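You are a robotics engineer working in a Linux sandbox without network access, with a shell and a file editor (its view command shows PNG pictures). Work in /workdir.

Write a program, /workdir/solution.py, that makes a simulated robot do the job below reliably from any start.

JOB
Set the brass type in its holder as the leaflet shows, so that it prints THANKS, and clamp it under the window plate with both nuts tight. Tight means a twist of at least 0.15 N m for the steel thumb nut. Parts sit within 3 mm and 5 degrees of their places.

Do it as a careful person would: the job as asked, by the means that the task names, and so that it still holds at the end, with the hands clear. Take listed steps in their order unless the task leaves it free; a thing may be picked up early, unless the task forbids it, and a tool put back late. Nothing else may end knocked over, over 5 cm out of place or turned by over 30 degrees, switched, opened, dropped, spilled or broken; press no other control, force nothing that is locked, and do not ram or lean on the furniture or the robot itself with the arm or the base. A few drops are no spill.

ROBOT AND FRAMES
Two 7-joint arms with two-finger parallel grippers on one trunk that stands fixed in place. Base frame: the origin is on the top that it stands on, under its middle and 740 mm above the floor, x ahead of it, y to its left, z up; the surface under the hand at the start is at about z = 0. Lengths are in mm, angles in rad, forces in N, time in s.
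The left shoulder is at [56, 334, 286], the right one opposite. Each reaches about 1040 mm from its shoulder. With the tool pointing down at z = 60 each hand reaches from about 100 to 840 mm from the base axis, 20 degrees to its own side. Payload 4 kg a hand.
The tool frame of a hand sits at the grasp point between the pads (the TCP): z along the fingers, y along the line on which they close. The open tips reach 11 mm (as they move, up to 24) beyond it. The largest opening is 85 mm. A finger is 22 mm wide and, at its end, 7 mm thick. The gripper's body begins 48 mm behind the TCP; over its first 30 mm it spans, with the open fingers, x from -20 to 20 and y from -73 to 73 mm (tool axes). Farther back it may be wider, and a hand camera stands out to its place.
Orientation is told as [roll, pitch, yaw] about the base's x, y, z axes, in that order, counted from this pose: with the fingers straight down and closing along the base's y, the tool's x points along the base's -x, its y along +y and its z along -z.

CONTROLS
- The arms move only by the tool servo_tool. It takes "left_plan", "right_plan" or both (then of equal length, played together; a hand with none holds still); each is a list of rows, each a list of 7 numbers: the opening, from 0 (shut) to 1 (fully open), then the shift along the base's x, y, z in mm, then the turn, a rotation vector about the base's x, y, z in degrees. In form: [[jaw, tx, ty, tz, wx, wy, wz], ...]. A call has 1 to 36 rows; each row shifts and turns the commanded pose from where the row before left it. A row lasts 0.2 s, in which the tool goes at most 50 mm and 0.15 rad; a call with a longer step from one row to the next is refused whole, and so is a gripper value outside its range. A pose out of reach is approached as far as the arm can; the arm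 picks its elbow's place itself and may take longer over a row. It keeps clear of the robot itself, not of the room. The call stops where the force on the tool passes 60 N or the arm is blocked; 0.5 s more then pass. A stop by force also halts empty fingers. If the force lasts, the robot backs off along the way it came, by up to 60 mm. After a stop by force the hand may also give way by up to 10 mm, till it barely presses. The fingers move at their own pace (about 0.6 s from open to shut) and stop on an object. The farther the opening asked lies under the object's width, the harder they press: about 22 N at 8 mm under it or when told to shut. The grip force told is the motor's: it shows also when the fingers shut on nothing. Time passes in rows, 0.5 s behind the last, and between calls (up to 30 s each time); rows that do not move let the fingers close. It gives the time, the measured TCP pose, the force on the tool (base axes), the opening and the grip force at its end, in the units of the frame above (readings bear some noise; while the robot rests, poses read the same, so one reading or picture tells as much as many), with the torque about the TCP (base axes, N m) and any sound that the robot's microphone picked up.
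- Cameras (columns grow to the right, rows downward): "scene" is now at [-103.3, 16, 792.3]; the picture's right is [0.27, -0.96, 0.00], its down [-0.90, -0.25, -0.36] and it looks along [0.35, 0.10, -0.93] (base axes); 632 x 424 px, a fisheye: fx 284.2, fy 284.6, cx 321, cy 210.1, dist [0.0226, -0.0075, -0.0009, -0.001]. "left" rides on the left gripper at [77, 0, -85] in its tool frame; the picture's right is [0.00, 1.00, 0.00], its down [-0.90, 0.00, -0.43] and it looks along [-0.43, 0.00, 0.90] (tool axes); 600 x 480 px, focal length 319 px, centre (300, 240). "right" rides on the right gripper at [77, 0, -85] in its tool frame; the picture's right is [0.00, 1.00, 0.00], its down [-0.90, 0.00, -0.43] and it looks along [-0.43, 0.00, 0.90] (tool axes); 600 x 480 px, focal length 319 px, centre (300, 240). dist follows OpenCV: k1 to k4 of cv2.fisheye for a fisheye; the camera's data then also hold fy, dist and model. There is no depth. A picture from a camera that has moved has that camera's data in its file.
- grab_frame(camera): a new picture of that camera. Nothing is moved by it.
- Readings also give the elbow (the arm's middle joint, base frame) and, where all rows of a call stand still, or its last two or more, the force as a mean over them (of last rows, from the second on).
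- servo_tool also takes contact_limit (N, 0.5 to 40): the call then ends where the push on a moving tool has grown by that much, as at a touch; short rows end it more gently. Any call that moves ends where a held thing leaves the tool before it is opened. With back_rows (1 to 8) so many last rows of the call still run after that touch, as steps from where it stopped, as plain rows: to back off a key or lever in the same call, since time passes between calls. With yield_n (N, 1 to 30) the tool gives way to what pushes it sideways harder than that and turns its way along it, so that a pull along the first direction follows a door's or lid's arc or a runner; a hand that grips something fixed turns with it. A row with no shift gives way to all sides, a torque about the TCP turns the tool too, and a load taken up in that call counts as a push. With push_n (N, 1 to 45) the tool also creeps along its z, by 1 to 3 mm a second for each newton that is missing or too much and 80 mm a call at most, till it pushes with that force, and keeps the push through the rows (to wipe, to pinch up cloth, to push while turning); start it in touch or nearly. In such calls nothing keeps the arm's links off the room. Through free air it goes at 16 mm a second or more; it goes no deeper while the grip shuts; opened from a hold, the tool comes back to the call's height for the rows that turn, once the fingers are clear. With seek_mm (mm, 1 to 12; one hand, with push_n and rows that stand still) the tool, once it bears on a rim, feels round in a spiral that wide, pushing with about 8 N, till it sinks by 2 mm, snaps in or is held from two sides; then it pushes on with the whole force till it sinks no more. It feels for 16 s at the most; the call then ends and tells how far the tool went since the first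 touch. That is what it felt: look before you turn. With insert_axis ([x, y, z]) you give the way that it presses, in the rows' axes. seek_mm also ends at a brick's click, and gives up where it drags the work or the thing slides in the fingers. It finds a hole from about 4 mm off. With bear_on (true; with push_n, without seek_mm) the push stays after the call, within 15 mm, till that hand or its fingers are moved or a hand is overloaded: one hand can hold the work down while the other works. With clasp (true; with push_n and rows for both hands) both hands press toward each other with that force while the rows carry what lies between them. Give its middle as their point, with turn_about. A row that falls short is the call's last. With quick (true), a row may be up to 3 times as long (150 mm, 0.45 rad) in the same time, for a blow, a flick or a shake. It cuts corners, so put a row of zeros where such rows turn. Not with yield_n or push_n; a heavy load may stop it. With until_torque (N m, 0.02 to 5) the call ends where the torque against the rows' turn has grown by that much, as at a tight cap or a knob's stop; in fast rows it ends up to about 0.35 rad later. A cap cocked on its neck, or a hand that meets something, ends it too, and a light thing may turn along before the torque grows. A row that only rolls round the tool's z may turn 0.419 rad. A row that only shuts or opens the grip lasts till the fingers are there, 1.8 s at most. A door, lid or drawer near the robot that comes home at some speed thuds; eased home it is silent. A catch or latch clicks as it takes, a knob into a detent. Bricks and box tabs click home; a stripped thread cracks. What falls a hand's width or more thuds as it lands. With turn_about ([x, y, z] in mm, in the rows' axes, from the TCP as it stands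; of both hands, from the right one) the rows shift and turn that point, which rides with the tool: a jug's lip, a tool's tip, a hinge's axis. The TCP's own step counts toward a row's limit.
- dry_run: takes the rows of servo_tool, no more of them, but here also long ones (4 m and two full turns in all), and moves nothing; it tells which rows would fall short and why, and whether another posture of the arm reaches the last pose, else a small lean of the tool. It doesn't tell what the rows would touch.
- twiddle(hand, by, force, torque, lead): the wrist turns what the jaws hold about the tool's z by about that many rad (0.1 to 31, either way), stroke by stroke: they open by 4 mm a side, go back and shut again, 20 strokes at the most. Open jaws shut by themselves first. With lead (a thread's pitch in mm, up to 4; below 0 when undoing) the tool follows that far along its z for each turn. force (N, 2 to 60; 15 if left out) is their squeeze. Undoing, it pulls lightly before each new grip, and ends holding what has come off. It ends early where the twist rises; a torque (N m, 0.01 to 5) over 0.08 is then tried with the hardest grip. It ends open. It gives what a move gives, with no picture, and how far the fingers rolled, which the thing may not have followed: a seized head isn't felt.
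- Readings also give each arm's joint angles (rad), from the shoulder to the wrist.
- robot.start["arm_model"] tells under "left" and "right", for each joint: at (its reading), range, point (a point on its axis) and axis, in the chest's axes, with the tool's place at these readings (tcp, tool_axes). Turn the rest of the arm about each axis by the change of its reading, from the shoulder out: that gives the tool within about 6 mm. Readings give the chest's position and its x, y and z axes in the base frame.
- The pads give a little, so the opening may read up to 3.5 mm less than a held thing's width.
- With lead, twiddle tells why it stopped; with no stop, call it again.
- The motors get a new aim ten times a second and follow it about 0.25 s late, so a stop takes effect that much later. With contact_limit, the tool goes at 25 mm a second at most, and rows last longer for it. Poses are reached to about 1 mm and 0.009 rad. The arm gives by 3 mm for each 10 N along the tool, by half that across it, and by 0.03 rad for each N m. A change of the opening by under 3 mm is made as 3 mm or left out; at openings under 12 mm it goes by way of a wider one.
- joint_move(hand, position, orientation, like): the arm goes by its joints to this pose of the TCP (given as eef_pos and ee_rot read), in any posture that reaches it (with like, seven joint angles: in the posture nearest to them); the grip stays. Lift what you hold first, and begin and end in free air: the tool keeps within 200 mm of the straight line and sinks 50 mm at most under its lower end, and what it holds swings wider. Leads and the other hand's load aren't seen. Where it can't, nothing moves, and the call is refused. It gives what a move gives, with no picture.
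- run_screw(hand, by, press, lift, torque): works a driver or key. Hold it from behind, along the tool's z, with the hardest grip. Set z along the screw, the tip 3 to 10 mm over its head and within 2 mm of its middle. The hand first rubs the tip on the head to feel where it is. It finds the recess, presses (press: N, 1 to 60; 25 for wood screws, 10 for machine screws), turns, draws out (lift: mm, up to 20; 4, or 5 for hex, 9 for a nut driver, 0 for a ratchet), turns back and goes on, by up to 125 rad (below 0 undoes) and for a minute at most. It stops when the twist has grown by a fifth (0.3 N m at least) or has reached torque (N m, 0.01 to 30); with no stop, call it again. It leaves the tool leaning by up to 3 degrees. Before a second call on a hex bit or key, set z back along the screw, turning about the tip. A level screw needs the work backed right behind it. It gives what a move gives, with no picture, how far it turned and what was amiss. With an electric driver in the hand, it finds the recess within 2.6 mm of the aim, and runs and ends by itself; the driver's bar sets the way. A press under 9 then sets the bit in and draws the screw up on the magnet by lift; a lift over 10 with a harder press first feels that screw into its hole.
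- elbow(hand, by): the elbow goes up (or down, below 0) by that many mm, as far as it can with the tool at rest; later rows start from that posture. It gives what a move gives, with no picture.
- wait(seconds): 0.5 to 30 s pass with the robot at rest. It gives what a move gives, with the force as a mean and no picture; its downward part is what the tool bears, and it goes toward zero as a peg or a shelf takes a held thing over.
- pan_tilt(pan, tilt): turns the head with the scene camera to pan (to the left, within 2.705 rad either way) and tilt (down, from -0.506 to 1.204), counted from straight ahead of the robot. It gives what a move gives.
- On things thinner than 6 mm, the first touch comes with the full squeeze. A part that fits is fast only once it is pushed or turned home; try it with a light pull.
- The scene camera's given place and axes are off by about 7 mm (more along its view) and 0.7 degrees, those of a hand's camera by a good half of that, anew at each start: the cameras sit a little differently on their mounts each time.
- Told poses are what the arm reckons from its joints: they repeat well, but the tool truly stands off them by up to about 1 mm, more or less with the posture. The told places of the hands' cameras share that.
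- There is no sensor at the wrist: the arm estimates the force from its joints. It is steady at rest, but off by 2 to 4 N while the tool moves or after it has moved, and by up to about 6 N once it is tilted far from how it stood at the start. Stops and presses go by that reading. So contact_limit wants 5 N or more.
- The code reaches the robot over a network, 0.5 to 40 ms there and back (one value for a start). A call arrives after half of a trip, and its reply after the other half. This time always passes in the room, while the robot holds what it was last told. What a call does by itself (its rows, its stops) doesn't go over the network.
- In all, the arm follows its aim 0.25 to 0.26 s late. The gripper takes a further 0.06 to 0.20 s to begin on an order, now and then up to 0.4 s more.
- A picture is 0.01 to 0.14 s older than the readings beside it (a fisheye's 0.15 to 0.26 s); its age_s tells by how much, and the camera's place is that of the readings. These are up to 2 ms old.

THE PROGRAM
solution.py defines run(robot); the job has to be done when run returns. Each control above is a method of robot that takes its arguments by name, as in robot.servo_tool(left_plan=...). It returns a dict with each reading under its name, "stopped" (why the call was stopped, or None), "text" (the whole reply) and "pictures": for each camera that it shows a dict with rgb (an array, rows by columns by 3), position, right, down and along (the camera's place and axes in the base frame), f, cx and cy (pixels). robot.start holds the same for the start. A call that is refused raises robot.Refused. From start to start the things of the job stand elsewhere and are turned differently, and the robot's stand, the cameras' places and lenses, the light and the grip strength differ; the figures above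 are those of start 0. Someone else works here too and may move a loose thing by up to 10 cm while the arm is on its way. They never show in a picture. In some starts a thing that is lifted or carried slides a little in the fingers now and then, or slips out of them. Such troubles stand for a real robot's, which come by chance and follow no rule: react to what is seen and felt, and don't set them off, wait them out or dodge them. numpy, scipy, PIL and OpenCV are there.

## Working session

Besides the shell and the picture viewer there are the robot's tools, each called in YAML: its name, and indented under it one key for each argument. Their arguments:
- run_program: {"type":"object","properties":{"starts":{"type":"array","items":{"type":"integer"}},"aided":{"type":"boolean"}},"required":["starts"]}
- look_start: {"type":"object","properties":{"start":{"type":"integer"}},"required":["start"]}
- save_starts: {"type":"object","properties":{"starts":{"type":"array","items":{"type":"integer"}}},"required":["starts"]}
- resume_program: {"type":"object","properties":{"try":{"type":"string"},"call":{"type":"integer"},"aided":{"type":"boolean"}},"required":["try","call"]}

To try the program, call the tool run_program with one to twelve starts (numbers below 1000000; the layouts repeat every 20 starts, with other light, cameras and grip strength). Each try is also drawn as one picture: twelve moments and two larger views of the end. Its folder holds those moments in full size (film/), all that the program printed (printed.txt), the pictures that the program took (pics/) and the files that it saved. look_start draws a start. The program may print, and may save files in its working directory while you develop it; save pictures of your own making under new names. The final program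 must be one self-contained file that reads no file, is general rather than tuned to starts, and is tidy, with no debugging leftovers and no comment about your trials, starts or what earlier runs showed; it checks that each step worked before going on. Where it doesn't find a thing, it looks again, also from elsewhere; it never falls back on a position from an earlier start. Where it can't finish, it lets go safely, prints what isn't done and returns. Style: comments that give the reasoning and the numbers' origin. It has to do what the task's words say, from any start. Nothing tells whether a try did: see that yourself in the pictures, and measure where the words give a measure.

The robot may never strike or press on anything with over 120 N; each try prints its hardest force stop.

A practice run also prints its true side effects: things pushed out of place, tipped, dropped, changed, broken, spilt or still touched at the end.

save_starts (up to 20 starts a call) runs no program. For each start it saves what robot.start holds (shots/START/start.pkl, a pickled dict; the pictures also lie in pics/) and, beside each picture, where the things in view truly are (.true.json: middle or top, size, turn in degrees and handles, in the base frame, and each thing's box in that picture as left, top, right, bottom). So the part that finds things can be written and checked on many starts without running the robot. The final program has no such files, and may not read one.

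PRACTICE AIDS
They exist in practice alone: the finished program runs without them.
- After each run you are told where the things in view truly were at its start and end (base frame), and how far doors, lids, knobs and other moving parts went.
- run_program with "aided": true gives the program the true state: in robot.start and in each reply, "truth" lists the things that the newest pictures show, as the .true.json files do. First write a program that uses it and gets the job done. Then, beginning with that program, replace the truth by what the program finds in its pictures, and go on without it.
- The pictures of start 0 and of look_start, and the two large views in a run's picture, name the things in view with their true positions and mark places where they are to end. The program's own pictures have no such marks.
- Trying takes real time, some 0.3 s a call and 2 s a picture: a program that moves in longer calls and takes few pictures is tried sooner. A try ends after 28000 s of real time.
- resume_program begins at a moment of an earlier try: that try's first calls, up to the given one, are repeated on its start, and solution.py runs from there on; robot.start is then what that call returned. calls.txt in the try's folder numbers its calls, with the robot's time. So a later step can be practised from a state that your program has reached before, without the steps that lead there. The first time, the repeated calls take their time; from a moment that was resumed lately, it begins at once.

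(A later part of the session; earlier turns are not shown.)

```bash
cd /workdir; cat dev/p4_*.py dev/p5_*.py
```

```text
# ---------------------------------------------------------------- finding things

CELL = 2.0
GRID = np.mgrid[-60:620:CELL, -520:520:CELL].transpose(1, 2, 0)  # the part of the table that the hands can work on
TEAL, STEEL = (-0.62, -0.08), (0.10, -0.03)  # the tints of the plate and the holder (see View.tint)


def likeness(tint, wanted, tolerance):
    return np.exp(-np.sum((cv2.blur(tint, (3, 3)) - np.float32(wanted)) ** 2, axis=-1) / tolerance ** 2)


def blur(image, sigma):
    return cv2.GaussianBlur(image.astype(np.float32), (0, 0), sigma)


class Survey:
    """Views from high up, laid over one another on the table's grid. They tell roughly where things are."""

    def __init__(self, views, blockers):
        self.views, self.seen = views, []
        points = self.points(15).reshape(-1, 3)
        for view in views:
            seen = view.shows(view.project(points))
            for body in blockers:
                seen[seen] = ~body.hides(view.eye, points[seen])
            self.seen.append(seen.reshape(GRID.shape[:2]))

    @staticmethod
    def points(z):
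        return np.dstack([GRID, np.full(GRID.shape[:2], z)])

    def flatten(self, view, image, z):
        return sample(image, view.project(self.points(z)))

    def mean(self, maps):
        return sum(one * seen for one, seen in zip(maps, self.seen)) / np.maximum(np.sum(self.seen, axis=0), 1)

    def balance(self):
        """Learns each camera's tint of the felt, which is the bluer of the two large areas, felt and table."""
        for camera in {view.camera for view in self.views}:
            tints = np.concatenate([self.flatten(view, view.tint(), 0)[seen]
                                    for view, seen in zip(self.views, self.seen) if view.camera is camera])
            warmth = tints[:, 0] - tints[:, 1]
            camera.felt += np.median(tints[warmth < np.percentile(warmth, (15, 80)).mean()], axis=0)

    def rectangle(self, name, tint, tolerance, z):
        """The thing at the pose where its outline best parts its tint inside from other tints outside."""
        match = self.mean([self.flatten(view, likeness(view.tint(), tint, tolerance), z) for view in self.views])
        match = cv2.resize(match.astype(np.float32), None, fx=0.5, fy=0.5, interpolation=cv2.INTER_AREA)
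        outline = box(*np.ptp(Thing(name, np.eye(4)).corners()[:, :2], axis=0), 1e3)
        span = int(outline[1, 0] / CELL / 2) + 25
        around = level(np.mgrid[-span:span + 1, -span:span + 1].reshape(2, -1).T * 2 * CELL, 0)
        best = -1.0, None
        for angle in np.arange(0, 180, 2.0):
            depth = box_distance(outline, carry(turn(z=-angle), around)).reshape(2 * span + 1, -1)
            inside, outside = (depth < 0) & (depth > -16), (depth >= 0) & (depth < 16)
            score = cv2.filter2D(match, -1, inside / inside.sum() - outside / outside.sum(),
                                 borderType=cv2.BORDER_CONSTANT)
            row, column = np.unravel_index(score.argmax(), score.shape)
            if score.max() > best[0]:
                best = score.max(), shift(*GRID[2 * row, 2 * column] + CELL / 2, z) @ turn(z=angle)
        return Thing(name, best[1])

    def leaflet(self, board):
        """The leaflet's stand as a slab: of all slopes behind the board, the one on which the views agree best."""
        printed = level(np.mgrid[20:130:3.0, -200:200:3.0].reshape(2, -1).T, 0)
        prints = [blur(view.image[..., 1], 1) - blur(view.image[..., 1], 5) for view in self.views]

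        def agreement(pose):
            pixels = [view.project(carry(pose, printed))[None] for view in self.views]
            values = np.array([sample(image, at) * view.shows(at)
                               for view, image, at in zip(self.views, prints, pixels)])
            return np.sum(values.sum(0) ** 2) / max(np.sum(values ** 2), 1)

        edge = shift(board.corners()[:, 0].max(), board.position[1])
        slopes = [edge @ shift(x) @ turn(z=angle) @ turn(y=LEAFLET_LEAN - 90)
                  for x in np.arange(0, 100, 2.0) for angle in range(-6, 7, 2)]
        return Thing("leaflet", max(slopes, key=agreement), Shape([box((-300, 310), 1400, (-300, 0))]))

    def peaks(self, score, floor, z, known):
        """The places where a score peaks, best first, away from the things that are known."""
        points, found = self.points(z), []
        score = np.where(np.any(self.seen, axis=0), score, 0)
        for thing in known:
            score[thing.distance(points) < 8] = 0
        while score.max() > floor and len(found) < 12:
            found.append(points[np.unravel_index(score.argmax(), score.shape)])
            score[np.linalg.norm(points - found[-1], axis=-1) < 24] = 0
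        return found

    def brass_spots(self, parts, room):
        """The places of brass that none of these parts accounts for."""
        masks = [(view.brass & view.beside(parts, 2)).astype(np.float32) for view in self.views]
        brass = self.mean([self.flatten(view, mask, 18) for view, mask in zip(self.views, masks)])
        return self.peaks(blur(brass, 5 / CELL), 0.45, 18, room)

    def steel_spots(self, board, known):
        """Patches of a nut's size that differ from the felt or the table round them; steel may look dark or white."""
        points = self.points(0)
        beyond = box_distance(board.shape.solids[0] * (1, 1, 1e3), carry(inverse(board.pose), points))
        bare = np.min([thing.distance(self.points(13)) for thing in known], axis=0) > 8
        contrasts = []
        for view, seen in zip(self.views, self.seen):
            flat = self.flatten(view, np.dstack([np.log(view.image[..., 1] + 4) / 0.5, view.tint() / 0.2]), 13)
            contrast = np.ones(beyond.shape)
            for side in (-1, 1):  # within 4 mm of the board's edge, either may show
                ground = (side * beyond > 4) & seen & bare
                usual = blur(flat * ground[..., None], 12) / (blur(ground, 12)[..., None] + 1e-6)
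                contrast = np.where(side * beyond > -4, np.minimum(contrast, np.linalg.norm(flat - usual, axis=-1)),
                                    contrast)
            contrasts.append(contrast)
        contrast = blur(self.mean(contrasts) * bare, 4 / CELL)
        ring = [np.roll(contrast, (spoke[:2] / CELL).round().astype(int), (0, 1))
                for spoke, _, _ in circle(0, 0, 22, 12)]
        trust = np.minimum(np.sum(self.seen, axis=0) / 2, 1)
        return self.peaks((contrast - np.percentile(ring, 85, axis=0)) * trust, 0.25, 13, known)


def attitudes(tilts, spins):
    """Turns that tip a part by each of these angles, to all sides in steps of about 20 degrees."""
    return [turn(z=side) @ turn(y=angle) @ turn(z=spin) for angle in tilts for spin in spins
            for side in np.linspace(0, 360, int(1 + 18 * np.sin(np.radians(angle))), endpoint=False)]


def grain(view):
    """The direction of the edges in a picture, as a doubled angle so that the sign of the contrast drops out."""
    right, down = (cv2.Sobel(blur(view.image, 0.8), -1, *order, scale=1 / 8) for order in ((1, 0), (0, 1)))
    field = np.dstack([np.sum(right ** 2 - down ** 2, -1), np.sum(2 * right * down, -1)])
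    return blur(field / (np.sum(right ** 2 + down ** 2, -1)[..., None] + 6.0 ** 2), 1.0)


def suggest(name, spot, turns, views, count):
    """The things near a spot whose edges best match the views, when each view may shift them by up to 26 pixels."""
    windows = [np.lib.stride_tricks.sliding_window_view(np.pad(grain(view), ((26, 26), (26, 26), (0, 0))), (53, 53),
                                                        (0, 1))[..., ::2, ::2] for view in views]
    shifts = np.mgrid[-26:27:2, -26:27:2][::-1].reshape(2, -1).T
    nearness = np.exp(-np.sum(shifts ** 2, axis=1) / 60 ** 2)
    ranked = []
    for attitude in turns:
        thing, score, planes, levels = Thing(name, shift(*spot) @ attitude), 0, [0.3 * np.eye(3)], [0.3 * spot]
        for view, window in zip(views, windows):
            _, pixels, normals = sight(thing, view)
            columns, rows = pixels.round().astype(int).T
            doubled = np.c_[normals[:, 0] ** 2 - normals[:, 1] ** 2, 2 * normals.prod(1)].astype(np.float32)
            match = np.tensordot(doubled, window[rows, columns]).ravel() * nearness / (len(pixels) + 10)
            ray = view.pose[:3, :3] @ unit(np.r_[view.project(spot) + shifts[match.argmax()] - view.centre, view.focal])
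            planes.append(4 * (np.eye(3) - np.outer(ray, ray)))
            levels.append(planes[-1] @ view.eye)
            score += match.max()
        thing.pose[:3, 3] = np.linalg.lstsq(np.concatenate(planes), np.concatenate(levels), rcond=None)[0]
        ranked.append((score, thing))
    return [thing for _, thing in sorted(ranked, key=lambda entry: -entry[0])[:count]]


def stencil(letter):
    """A type's top face in cells of 0.5 mm, rows along y: 0 on the glyph and 1 round it."""
    thickness, *glyph = TYPES[letter]
    size = np.array([round(thickness) - 2, BODY_WIDTH - 2])
    fine = np.ones((10 * size[::-1]).astype(int), np.float32)
    cv2.fillPoly(fine, [(10 * (outline + size / 2) - 0.5).round().astype(np.int32) for outline in glyph], 0)
    return blur(cv2.resize(fine, None, fx=0.2, fy=0.2, interpolation=cv2.INTER_AREA), 1)


STENCILS = {letter: stencil(letter) for letter in TYPES}


def read_glyph(thing, views):
    """The letter on a type, turned and shifted to suit its glyph, and how well that correlates (0 if out of sight)."""
    face = np.dstack([*np.mgrid[-13.25:13.5:0.5, -13.25:13.5:0.5][::-1], np.full((54, 54), TYPE_HEIGHT / 2 + 0.5)])
    patch = np.zeros((54, 54), np.float32)
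    for view in views:
        pixels = view.project(carry(thing.pose, face))
        facing = unit(view.eye - thing.position) @ thing.pose[:3, 2]
        if facing > 0.35 and view.shows(pixels[9:-9, 9:-9]).mean() > 0.9:
            red = sample(view.image[..., 0], pixels)
            patch += facing ** 2 * np.minimum(red / (np.percentile(red[9:-9, 9:-9], 75) + 1), 1.1)
    best = thing, 0.0
    for letter, quarter in itertools.product(TYPES, range(4)):
        match = cv2.matchTemplate(np.rot90(patch, quarter).copy(), STENCILS[letter], cv2.TM_CCOEFF_NORMED)
        if match.max() > best[1]:
            y, x = (np.unravel_index(match.argmax(), match.shape) - (np.array(match.shape) - 1) / 2) / 2
            best = Thing(letter, thing.pose @ turn(z=90 * quarter) @ shift(x, y)), match.max()
    return best


def cover(thing, views, others):
    """How well a type's outline, less its top face, and the brass near it cover each other in the views."""
    both = either = 0
    for view in views:
        outline, near, top = (view.silhouette(thing.pose, solids) for solids in (
            thing.shape.solids, [box(34, 40, 34)], [box(19, 19, (11, 12))]))
        counted = near & (view.brass | ~top) & (outline | view.beside(others, 0)) & view.free
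        both += np.sum(outline & view.brass & counted)
        either += np.sum((outline | view.brass) & counted)
    return both / max(either, 1)


def hollowness(nut, views):
    """How much darker a nut's hole is than its face, in the views that look onto that face."""
    ring = [(0, 0, NUT_HEIGHT / 2)] + [point for point, _, _ in circle(0, NUT_HEIGHT / 2, 7, 12)]
    shades = [sample(view.image[..., 1], view.project(carry(nut.pose, ring))[None])[0] + 5 for view in views
              if unit(view.eye - nut.position) @ nut.pose[:3, 2] > 0.25]
    return max([1 - shade[0] / np.percentile(shade[1:], 25) for shade in shades], default=0)


UPRIGHT = (3, 3, 3, 0.2, 0.2, 12)  # how far a suggestion may be off, if it stands level
ANYHOW = (3, 3, 3, 12, 12, 12)


def recognise(name, spot, views, others):
    """The type or nut at a spot, or None. Most stand upright, so that is tried first and wins a close call.

    Edges met and a second sign (brass covered, or a dark hole) count 1 each at best. A true pose makes about 1.7.
    """
    spins, steepest = ((0,), 90) if name == "nut" else (range(0, 180, 15), 180)
    best, best_score = None, 1.25
    for tilts, spread, count, bonus in (((0,), UPRIGHT, 3, 0.1), (range(15, steepest + 1, 15), ANYHOW, 24, 0)):
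        for thing in suggest(name, spot, attitudes(tilts, spins), views, count):
            fit([thing], views, spread, (8, 6, 4, 3), others)
            if name == "type":
                letter, match = read_glyph(thing, views)
                thing = letter if match > 0.75 else thing
            score = bonus + fit([thing], views, spread, (4, 3, 2, 2), others)[0]
            score += min(1.5 * hollowness(thing, views), 0.85) if name == "nut" else cover(thing, views, others)
            if score > best_score and (spread is UPRIGHT or tilt(thing.pose) > 10):  # leaning makes for 15 or more
                best, best_score = thing, score
        if best and best.name in TYPES and best_score > 1.6:
            break
    return best
```

```bash
cd /workdir; cat dev/p6_*.py
```

```text
# ---------------------------------------------------------------- the hands

OPEN = 85.0
CAMERA = np.array([77.0, 0.0, -85.0])  # in the tool's axes
TOUCH = 6.0  # N; the force reading wanders by up to 4 N in a move
TWIST = 0.2  # N m, a third more than is asked for
APPROACH = 45.0  # the straight run in to a grip: from there the camera sees the part just above the fingertips


def upright(x, y, z, yaw):
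    return shift(x, y, z) @ turn(z=yaw) @ DOWN


def robot_body(arms):
    """The head's mast with its round foot and bracket, and the arms' own columns, as the hand cameras show them."""
    mast = [Shape([box(0, 0, (-48, 0))], radius=48),
            Shape([box((-45, 62), 70, (0, 105)), box((-60, 10), 60, (0, 800))])]
    return ([Thing("mast", np.eye(4), shape) for shape in mast]
            + [Thing("arm", shift(*arm.points[0, :2]), Shape([box(0, 0, (0, 290))], radius=48)) for arm in arms])


@functools.cache
def hand_skin(opening):
    """Points all over the fingers, the camera and the wrist, in the tool's axes; closest together at the tips."""
    fingers = [skin(solid, spacing) for solid, spacing in zip(finger_boxes(opening), (2.5, 4, 8) * 2)]
    housings = [skin(box((-60, 98), 32, (-125, -75)), 10), skin(box(60, 84, (-90, -46)), 10)]
    wrist = [[point for point, _, _ in circle(0, z, 48, 20)] for z in range(-340, -80, 16)]
    return np.concatenate(fingers + housings + wrist)


class Hand:
    """One arm with its gripper and camera. It asks the bench what to keep clear of, and to get the other arm away."""

    def __init__(self, robot, name, bench):
        self.robot, self.name = robot, name
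        self.obstacles, self.make_way = bench.obstacles, functools.partial(bench.make_way_for, self)
        self.side = 1 if name == "left" else -1
        chest = pose_of(robot.start["chest position"], robot.start["chest axes"])
        self.arm = Arm(robot.start["arm_model"][name], chest)
        self.camera = Camera(robot.start["pictures"][name], self.told_pose(robot.start))
        self.opening = OPEN  # as asked for
        self.load = None  # the thing that it holds
        self.hold = None  # and its pose in the tool's axes
        self.note(robot.start)

    def told_pose(self, reply):
        pose = shift(*reply[f"{self.name}_eef_pos"])
        pose[:3, :3] = Rotation.from_euler("xyz", reply[f"{self.name}_ee_rot"]).as_matrix()
        return pose @ DOWN

    def note(self, reply):
        """Takes in a reply's readings. Raises Trouble if the fingers have closed up on their load."""
        self.pose = self.aim = self.camera.bias @ self.told_pose(reply)
        self.angles = np.array(reply[f"{self.name}_joint angles"])
        self.width = reply[f"{self.name}_width"]
        if self.load:
            self.load.pose = self.pose @ self.hold
            if self.width < 12:  # the thinnest part, held at all, is 16 mm across
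                lost, self.load = self.load, None
                raise Trouble(f"the {lost.name} has slipped out of the fingers", lost)
        return reply.get("stopped")

    def look(self):
        return View(self.robot.grab_frame(camera=self.name)["pictures"][self.name], self.camera, self.pose, self.width)

    def servo(self, steps, **options):
        rows = [[self.opening / OPEN, *map(float, step)] for step in steps]
        return self.note(self.robot.servo_tool(**{f"{self.name}_plan": rows}, **options))

    def set_jaws(self, opening):
        if opening != self.opening:
            self.opening = opening
            self.servo([np.zeros(6)])

    def step_to(self, target):
        return np.r_[(target - self.aim)[:3, 3], rotation_vector(target @ inverse(self.aim))]

    def glide(self, target, pace=20.0, feel=False):
        """A short, straight move of pace mm a row. With feel it ends at a touch; returns whether it did."""
        step = self.step_to(target)
        count = int(np.clip(np.ceil(max(np.linalg.norm(step[:3]) / pace, np.linalg.norm(step[3:]) / 6)), 1, 36))
        stopped = self.servo([step / count] * count, **({"contact_limit": TOUCH} if feel else {}))
        if stopped and not feel:
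            raise Trouble(f"the {self.name} hand was stopped: {stopped}")
        if not stopped:
            miss = offset(target, self.pose)
            if abs(miss).max() > 3:
                raise Trouble(f"the {self.name} hand has fallen short")
            # Rows count from the last aim. The arm lands about 0.3 mm off that, partly by sag and partly by
            # chance, so half of the miss is made up for in the next move.
            self.aim = moved(target, miss / 2)
        return bool(stopped)

    def has_room(self, pose, opening, margin, but=None):
        """Whether the hand and its load keep the margin from everything else at this pose."""
        points = hand_skin(round(opening))
        if self.load:
            points = np.concatenate([points, *(carry(self.hold, skin(solid, 6)) for solid in self.load.shape.solids)])
        points = carry(pose, points)
        return not any(body.touches(points, margin) for body in self.obstacles() if body not in (self.load, but))

    def reaches(self, *poses):
        return all(self.arm.posture(pose) is not None for pose in poses)

    def spares_robot(self, pose):
        """Whether the robot itself finds the arm clear of its mast and its other arm at this pose."""
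        row = [self.opening / OPEN, *map(float, self.step_to(pose))]
        return "no clear posture" not in self.robot.dry_run(**{f"{self.name}_plan": [row]})["text"]

    def route_is_clear(self, stops):
        """Whether there is room on the way through these poses, with all joints turning in step."""
        angles = self.angles
        for stop in stops:
            goal = self.arm.posture(stop)
            if goal is None:
                return False
            count = int(np.degrees(abs(goal - angles) @ (1, 1, 1, 1, 0.5, 0.5, 0.2)) / 2) + 2  # about 10 mm apart
            for between in np.linspace(angles, goal, count)[1:]:
                pose = self.arm.forward(between)[0]
                leeway = min(np.linalg.norm((pose - end)[:3, 3]) for end in (self.pose, stops[-1]))
                if not self.has_room(pose, self.width, min(8, leeway / 5 - 1)):  # the two ends may be tight
                    return False
                if pose[2, 3] < min(self.pose[2, 3], stops[-1][2, 3], 100) - 10:  # no dip: things may have been moved
                    return False
            angles = goal
        return True

    def find_way(self, target):
        """A long move on the lowest clear route, where a slip does least harm. Returns whether it got there."""
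        def hub(pose):
            return upright(310, np.clip(pose[1, 3], -220, 220), max(pose[2, 3], 170), heading(pose @ DOWN))

        start = self.pose
        routes = [[]] + [[shift(z=lift) @ start, shift(z=lift) @ target] for lift in (25, 60, 120)]
        routes += [[hub(target)], [hub(start)], [hub(start), hub(target)],
                   [shift(z=60) @ start, hub(start), hub(target), shift(z=60) @ target]]
        clear = (route + [target] for route in routes if self.route_is_clear(route + [target]))
        return any(all(map(self.swing, route)) for route in itertools.islice(clear, 3))

    def travel(self, target):
        if not self.find_way(target):
            raise Trouble(f"the {self.name} hand has no clear way")

    def swing(self, pose):
        """One move by joints, so that the elbow stays up. Returns False if the robot refuses it."""
        told = inverse(self.camera.bias) @ pose @ DOWN
        try:
            reply = self.robot.joint_move(hand=self.name, position=told[:3, 3].tolist(),
                                          orientation=Rotation.from_matrix(told[:3, :3]).as_euler("xyz").tolist(),
                                          like=self.arm.posture(pose).tolist())
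        except self.robot.Refused:
            return False
        if self.note(reply):
            raise Trouble(f"the {self.name} hand was stopped: {reply['stopped']}")
        return True

    def viewpoint(self, point, bearing, slant, yaw, distance):
        """The pose from which the camera looks at a point from this bearing, slanting off the vertical.

        The point lies 10 degrees off the tool's z, which is half way between the picture's top and the fingers.
        """
        toward = -(turn(z=bearing) @ turn(y=slant))[:3, 2]
        pose = turn(z=yaw) @ DOWN
        axis = np.cross((pose @ turn(y=-10))[:3, 2], toward)
        pose = turn(*unit(axis) * np.degrees(np.arcsin(np.linalg.norm(axis)))) @ pose
        return shift(*(point - distance * toward - carry(pose, CAMERA))) @ pose

    def effort(self, pose):
        """The widest turn of a joint on the way to a pose, in rad; endless if it is out of reach."""
        angles = self.arm.posture(pose)
        return np.inf if angles is None else abs(angles - self.angles).max()

    def look_at(self, point, bearing, slant, distance, yaws=range(0, 360, 40)):
        """A view of a point from about this side, or None."""
        others, above = [body for body in self.obstacles() if body is not self.load], point + np.array([[0, 0, 45]])
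        for angle, aside in itertools.product((slant, 0.6 * slant), (0, 30, -30, 60, -60)):
            poses = [self.viewpoint(point, bearing + aside, angle, yaw, distance) for yaw in yaws]
            if any(body.hides(carry(poses[0], CAMERA), above)[0] for body in others):
                continue
            for pose in sorted(poses, key=self.effort):
                if self.has_room(pose, self.width, 12) and self.reaches(pose):
                    self.make_way()
                    if self.spares_robot(pose):
                        if self.find_way(pose):
                            return self.look()
                        break
        return None

    def park(self):
        """High up on its own side, where the other arm passes under it."""
        pose = upright(330, 400 * self.side, 500, 60 * self.side)
        if np.linalg.norm((pose - self.pose)[:3, 3]) > 10:
            self.travel(pose)

    def run_in(self, thing, tool):
        self.glide(tool @ shift(z=-25))
        if self.glide(tool, pace=4, feel=True) and np.linalg.norm((tool - self.pose)[:3, 3]) > 3:
            raise Trouble(f"the fingers have met something on the way to the {thing.name}", thing)

    def take(self, thing, tool, width):
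        """Runs in to the tool's pose and shuts the fingers on a thing of this width."""
        self.run_in(thing, tool)
        self.set_jaws(0)
        if abs(self.width - width) > 4:  # the pads give by up to 3.5 mm
            raise Trouble(f"the fingers have not got the {thing.name}", thing)
        hold = inverse(self.pose) @ thing.pose
        self.load, self.hold = thing, shift(y=-hold[1, 3]) @ hold  # the fingers centre it

    def lift(self):
        self.glide(shift(z=APPROACH) @ self.pose)

    def release(self):
        """Opens the fingers by 5 mm a side and draws them back."""
        self.load = None
        self.set_jaws(min(OPEN, max(self.width, NUT_WIDTH) + 10))
        self.glide(self.pose @ shift(z=-APPROACH))

    def put_down(self, place):
        """Lowers the load till it rests at about this pose, and lets go."""
        tool = place @ inverse(self.hold)
        self.travel(shift(z=APPROACH) @ tool)
        self.glide(shift(z=12) @ tool, pace=5, feel=True) or self.glide(shift(z=-5) @ tool, pace=1.5, feel=True)
        self.release()

    def screw(self, turns):
        """Runs a nut down with a light grip, which slips harmlessly once it sits. A call lasts for about 2.5 turns."""
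        self.load, left = None, 2 * np.pi * turns
        for _ in range(4):
            reply = self.robot.twiddle(hand=self.name, by=min(left, 31), lead=PITCH, torque=TWIST)
            left -= reply["fingers rolled"]
            if self.note(reply) or left < 0.5:
                break
        self.opening = self.width

    def wrench(self):
        """Short strokes with the hardest grip. Returns whether the nut has stood against the twist.

        The torque reading wanders by 0.15 N m, so that has to happen three times in a row, and each such stroke goes
        on for 12 degrees: the pads then slip, at about 0.3 N m. Longer strokes would drag the holder about.
        """
        start, opening, stands = self.pose, self.opening, 0
        stroke = [(0, 0, 0, 0, 0, -2)]
        for _ in range(15):
            self.set_jaws(0)
            gripped = abs(self.width - NUT_WIDTH) < 4
            stands = stands + 1 if self.servo(15 * stroke, until_torque=TWIST) and gripped else 0
            if stands:
                self.servo(6 * stroke)
            self.set_jaws(opening)
            if stands == 3:
                return True
            self.glide(start)
        return False


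# ---------------------------------------------------------------- grips

Grip = collections.namedtuple("Grip", "tool width cost")  # the tool's pose in the part's axes
STEEPEST = 62.0  # a hand that leans more than this brings its wrist down to the table


def grip_at(site, width, depth, pitch=0, aside=0):
    """Closing along the site's y, with the tips depth beyond it. Deep grips on the pads' middles hold best."""
    tool = site @ turn(y=pitch) @ DOWN @ shift(aside, 0, depth - finger_reach(width))
    return Grip(tool, width, abs(aside) - 4 * depth)


def fitting_grips(thing):
    """The grips with which a part can go into its place."""
    if thing.name == "nut":  # on the tool's axis, the tips 2 mm above its underside
        return [grip_at(turn(z=spin), NUT_WIDTH, 3) for spin in range(0, 360, 15)]
    if thing.name == "plate":  # across the middle, the tips 3 mm below it unless it lies flat on something
        return [grip_at(shift(x) @ turn(z=spin), PLATE_WIDTH, depth)
                for depth in (8, 3.3) for x in (0, 12, -12) for spin in (0, 180)]
    # The tips stay 2.5 mm above the foot, and the 22 mm wide fingers 2 mm behind the face that meets the row.
    site = shift(TYPES[thing.name][0] / 2 - 13, 0, FOOT_HEIGHT + 2.5 - TYPE_HEIGHT / 2)
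    return [grip_at(site @ turn(z=spin), BODY_WIDTH, 0) for spin in (0, 180)]


def all_grips(thing):
    """The grips for just moving a part: a nut across any diameter; a type across its body, foot or thickness."""
    if thing.name == "nut":
        sites, depths = [(turn(z=spin), NUT_WIDTH) for spin in range(0, 360, 15)], (3, 1, -1)
    else:
        thickness, depths = np.ptp(thing.shape.solids[0][:, 0]), (5, 2, -1)
        sites = [(shift(z=z) @ turn(z=spin + flip), width) for flip in (0, 180) for z, spin, width in (
            (FOOT_HEIGHT / 2, 0, BODY_WIDTH), ((FOOT_HEIGHT - TYPE_HEIGHT) / 2, 0, FOOT_WIDTH), (0, 90, thickness))]
    return [grip_at(site, width, depth, pitch, aside) for site, width in sites for pitch in range(-180, 180, 15)
            if tilt(thing.pose @ site @ turn(y=pitch)) < STEEPEST for depth in depths for aside in (0, 7, -7)]


def opening_for(hand, thing, grip):
    """How wide to open for a grip: 6 mm a side, or 3 in a tight spot. None if the hand cannot get at it."""
    tool = thing.pose @ grip.tool
    if hand.has_room(tool, grip.width, 0.8, but=thing) and hand.reaches(tool, tool @ shift(z=-APPROACH)):
        for opening in (grip.width + 12, grip.width + 6):
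            if all(hand.has_room(tool @ shift(z=-back), opening, 1.5) for back in (0, 10, 25, APPROACH)):
                return opening
    return None
```

```bash
cd /workdir; cat dev/p7_*.py
```

```text
# ---------------------------------------------------------------- keeping track of what is where

# x, y, z and yaw of the left hand for its wide views; the right hand's are mirrored. The second set is for a search.
STATIONS = ((260, 150, 280, 0), (260, 230, 300, 90), (260, 30, 300, 90), (270, 100, 280, 180))
MORE_STATIONS = ((330, 380, 300, 60), (380, 150, 300, 90), (230, 20, 260, 150), (240, 160, 240, 30))
TURNS_ALIKE = ("H", "N", "S", "plate")  # the same after half a turn
MET = 0.55  # the share of its edges that a thing has to meet; a true fit makes 0.8 or more, a false one about 0.3


class Bench:
    """Both hands, and what their cameras have shown of the things on the table."""

    def __init__(self, robot):
        self.hands = [Hand(robot, name, self) for name in ("left", "right")]  # the one at work comes first
        table = Shape([box(4000, 4000, (-100, 0))] + [box(4000, (y, 2 * y), 4000) for y in (-590, 590)])
        self.room = [Thing("table", np.eye(4), table)] + robot_body([hand.arm for hand in self.hands])
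        self.board = self.leaflet = self.blocks = self.holder = self.plate = None
        self.parts = []  # types and nuts

    def things(self):
        return [thing for thing in (self.holder, self.plate, *self.parts) if thing]

    def obstacles(self):
        return self.room + [thing for thing in (self.board, self.leaflet, self.blocks) if thing] + self.things()

    def named(self, *names):
        return [part for part in self.parts if part.name in names]

    def make_way_for(self, hand):
        self.hands.sort(key=lambda other: other is not hand)
        self.hands[1].park()

    def look_at(self, point, bearing, slant, distance):
        """A view by the hand at work or, if that cannot get there, by the other one."""
        for hand in list(self.hands):
            view = hand.look_at(point, bearing, slant, distance)
            if view:
                return view
        return None

    def look_round(self, point, slant=20, distance=190):
        """Views from three sides, or from two where there is little room; all by one hand, as they then agree best."""
        for hand in list(self.hands):
            views = list(filter(None, [hand.look_at(point, bearing, slant, distance) for bearing in (30, 150, 270)]))
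            if len(views) > 1:
                return views
        return []

    def survey(self, stations):
        views = []
        for hand in list(self.hands):
            hand.make_way()
            hand.set_jaws(OPEN)
            for x, y, z, yaw in stations:
                pose = shift(x, hand.side * y, z) @ turn(z=hand.side * yaw) @ turn(y=12) @ DOWN
                if hand.has_room(pose, OPEN, 12) and hand.reaches(pose):
                    hand.travel(pose)
                    views.append(hand.look())
        return Survey(views, self.room[1:])

    def set_up(self):
        """Finds the large things, and by them how each camera sits on its mount."""
        survey = self.survey(STATIONS)
        survey.balance()
        self.board = survey.rectangle("board", (0, 0), 0.1, BOARD_TOP)
        self.leaflet = survey.leaflet(self.board)
        self.holder = survey.rectangle("holder", STEEL, 0.07, HOLDER_TOP)
        self.plate = survey.rectangle("plate", TEAL, 0.25, PLATE_REST)
        shared = None
        for hand in list(self.hands):
            self.calibrate(hand, [view for view in survey.views if view.camera is hand.camera])
            shared = shared or (*self.holder.position[:2], HOLDER_TOP)
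            error = shift(*(shared - self.holder.position))  # each arm is off by about 1 mm in its own way
            hand.camera.bias, hand.pose = error @ hand.camera.bias, error @ hand.pose
            self.holder.pose, self.plate.pose = error @ self.holder.pose, error @ self.plate.pose
        fit([self.board], survey.views, (5, 5, 0.5, 0.1, 0.1, 2), (10, 6, 4, 2))
        self.board.pose = levelled(self.board.pose, BOARD_TOP)
        self.leaflet = survey.leaflet(self.board)
        self.turn_holder_by_mark()
        self.blocks = Thing("blocks", levelled(self.plate.pose, PLATE_REST))
        return survey

    def calibrate(self, hand, views):
        """With the hand turned three ways over two things, a fault of the mount shifts each view differently."""
        between = 0.7 * self.holder.position + 0.3 * self.plate.position
        for yaw, side, slant in ((180, 0, 8), (180, 180, 32), (90, 180, 12), (0, 180, 32), (0, 0, 8)):
            views.append(hand.look_at(between, hand.side * yaw + side, slant, 220, [hand.side * yaw]))
        hand.camera.mount = np.eye(4)
        met = fit([self.holder, self.plate], list(filter(None, views)), (4, 4, 1, 0.3, 0.3, 2),
                  (10, 10, 6, 4, 3, 2, 2), calibrate=True)
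        if min(met) < MET:
            raise Trouble("the holder and the plate have not been found")

    def turn_holder_by_mark(self):
        """The leaflet shows the holder with its red mark in front; that side becomes its -y."""
        redness = {}
        for spin in (0, 180):
            pose = self.holder.pose @ turn(z=spin)
            mark = carry(pose, [(x, -23, z) for x in range(-24, 25, 4) for z in (-6, -8.5, -11)])
            view = self.look_at(mark.mean(0), heading(pose) - 90, 35, 200)
            if view:
                red, blue = sample(view.tint(), view.project(mark)[None])[0].T
                redness[spin] = np.percentile(red + np.minimum(blue, 0), 75)  # brass is reddish too, but lacks blue
        if max(redness.values(), default=0) < 0.3:
            raise Trouble("the holder's red mark has not been seen")
        self.holder.pose = self.holder.pose @ turn(z=max(redness, key=redness.get))

    def is_over_holder(self, thing):
        return np.all(abs(offset(self.holder.pose, thing.pose)[:2]) < self.holder.shape.corners.max(0)[:2])

    def assembly(self):
        """The holder and all that rests on it."""
        return [thing for thing in self.things() if self.is_over_holder(thing) and thing is not self.hands[0].load]

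    def move_holder(self, pose):
        change = pose @ inverse(self.holder.pose)
        for thing in self.assembly():
            thing.pose = change @ thing.pose

    def track_holder(self, views):
        """Follows the holder by its edges; under the plate, also by the parts on it. Raises Trouble if it is gone."""
        members = [self.holder]
        if self.is_over_holder(self.plate):
            members = [thing for thing in self.assembly() if thing.name != "nut"]
        levelling = levelled(self.holder.pose, HOLDER_TOP) @ inverse(self.holder.pose)
        seen = [Thing(thing.name, levelling @ thing.pose) for thing in members]
        others = seen + [thing for thing in self.things() if thing not in members]
        if fit(seen[:1], views, (3, 3, 0.5, 0.3, 0.3, 2), (10, 6, 4, 3, 2, 2), others, seen[1:])[0] < MET:
            raise Trouble("the holder is not where it was")
        self.move_holder(seen[0].pose)

    def align(self, thing):
        """Takes a part that is the same after half a turn the way round that the holder lies."""
        if thing.name in TURNS_ALIKE and thing.pose[:3, 0] @ self.holder.pose[:3, 0] < 0:
            thing.pose = thing.pose @ turn(z=180)

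    def find_again(self, thing, tint, tolerance, heights, survey):
        """The holder's or the plate's pose: where it was or where the survey shows it, at any of these heights."""
        for guess in (thing, survey.rectangle(thing.name, tint, tolerance, heights[0])):
            views = self.look_round(guess.position, distance=230)
            trials = [Thing(thing.name, levelled(guess.pose, z)) for z in heights]
            others = [other for other in self.things() if other is not thing]
            met = [fit([trial], views, (6, 6, 4, 3, 3, 3), (12, 10, 6, 4, 3, 2, 2), others)[0] for trial in trials]
            if views and max(met) > MET:
                return trials[np.argmax(met)].pose
        raise Trouble(f"the {thing.name} has not been found")

    def examine(self, name, spot):
        """Looks for a type or a nut at a spot, if need be again from lower down, and notes it."""
        for slant in (20, 35):
            views = self.look_round(spot, slant)
            thing = recognise(name, spot, views, self.things()) if views else None
            if thing:
                break
        else:
            return None
        for floor in (0, BOARD_TOP):
            standing = floor - thing.shape.corners[:, 2].min()
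            if tilt(thing.pose) < 3 and abs(thing.position[2] - standing) < 3:
                thing.pose = levelled(thing.pose, standing)
        self.align(thing)
        self.parts = [part for part in self.parts if np.linalg.norm(part.position - thing.position) > 9
                      and not (part.name == thing.name and part.name in TYPES)] + [thing]
        return thing

    def find_parts(self, survey):
        """Has a close look at all brass that is not yet known, and at likely spots while a nut is missing."""
        self.parts = [part for part in self.parts if part.name != "lump"]
        room = self.room + [self.leaflet]
        for spot in sorted(survey.brass_spots(self.parts, room), key=lambda spot: self.hands[0].side * spot[1]):
            if all(part.distance(spot) > 2 for part in self.parts) and not self.examine("type", spot):
                self.parts.append(Thing("lump", shift(*spot)))
        covers = [Thing(thing.name, thing.pose, Shape([box(*np.ptp(thing.shape.corners, axis=0)[:2], 60)]))
                  for thing in (self.plate, self.holder)]  # the window and the pocket are not bare ground
        for spot in survey.steel_spots(self.board, room + covers + [self.blocks] + self.parts)[:6]:
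            if len(self.named("nut")) < 2:
                self.examine("nut", spot)

    def is_complete(self):
        return len(self.named("nut")) >= 2 and len(self.named(*WORD, "type")) >= len(WORD)

    def take_stock(self, stray=None):
        """Brings the picture of the table up to date. A stray part is first looked for where it was last seen."""
        if stray in self.parts:
            self.parts.remove(stray)
            below = np.r_[stray.position[:2], 35 if self.is_over_holder(stray) else 16]
            if self.examine("nut" if stray.name == "nut" else "type", below) and self.is_complete():
                return
        if self.blocks:
            survey = self.survey(STATIONS)
            self.plate.pose = self.find_again(self.plate, TEAL, 0.25, (PLATE_REST, 13, 33, 45), survey)
            if not self.is_over_holder(self.plate):
                before = self.holder.pose
                self.move_holder(self.find_again(self.holder, STEEL, 0.07, (HOLDER_TOP,), survey))
                if before[:3, 0] @ self.holder.pose[:3, 0] < 0:
                    self.move_holder(self.holder.pose @ turn(z=180))
        else:
            survey = self.set_up()
        self.align(self.plate)
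        self.find_parts(survey)
        if not self.is_complete():
            self.find_parts(self.survey(MORE_STATIONS))

    def confirm(self, thing, views):
        """Fits a thing where it is believed to be. Raises Trouble if it is not there."""
        spread = (3, 3, 0.3, 0.3, 0.3, 5) if tilt(thing.pose) < 3 else (1, 1, 1, 2, 2, 2)
        seen = Thing(thing.name, thing.pose)
        met = fit([seen], views, spread, (8, 6, 4, 3, 2, 2), [other for other in self.things() if other is not thing])
        if met[0] < MET:
            raise Trouble(f"the {thing.name} is not where it was", thing)
        thing.pose = seen.pose
```

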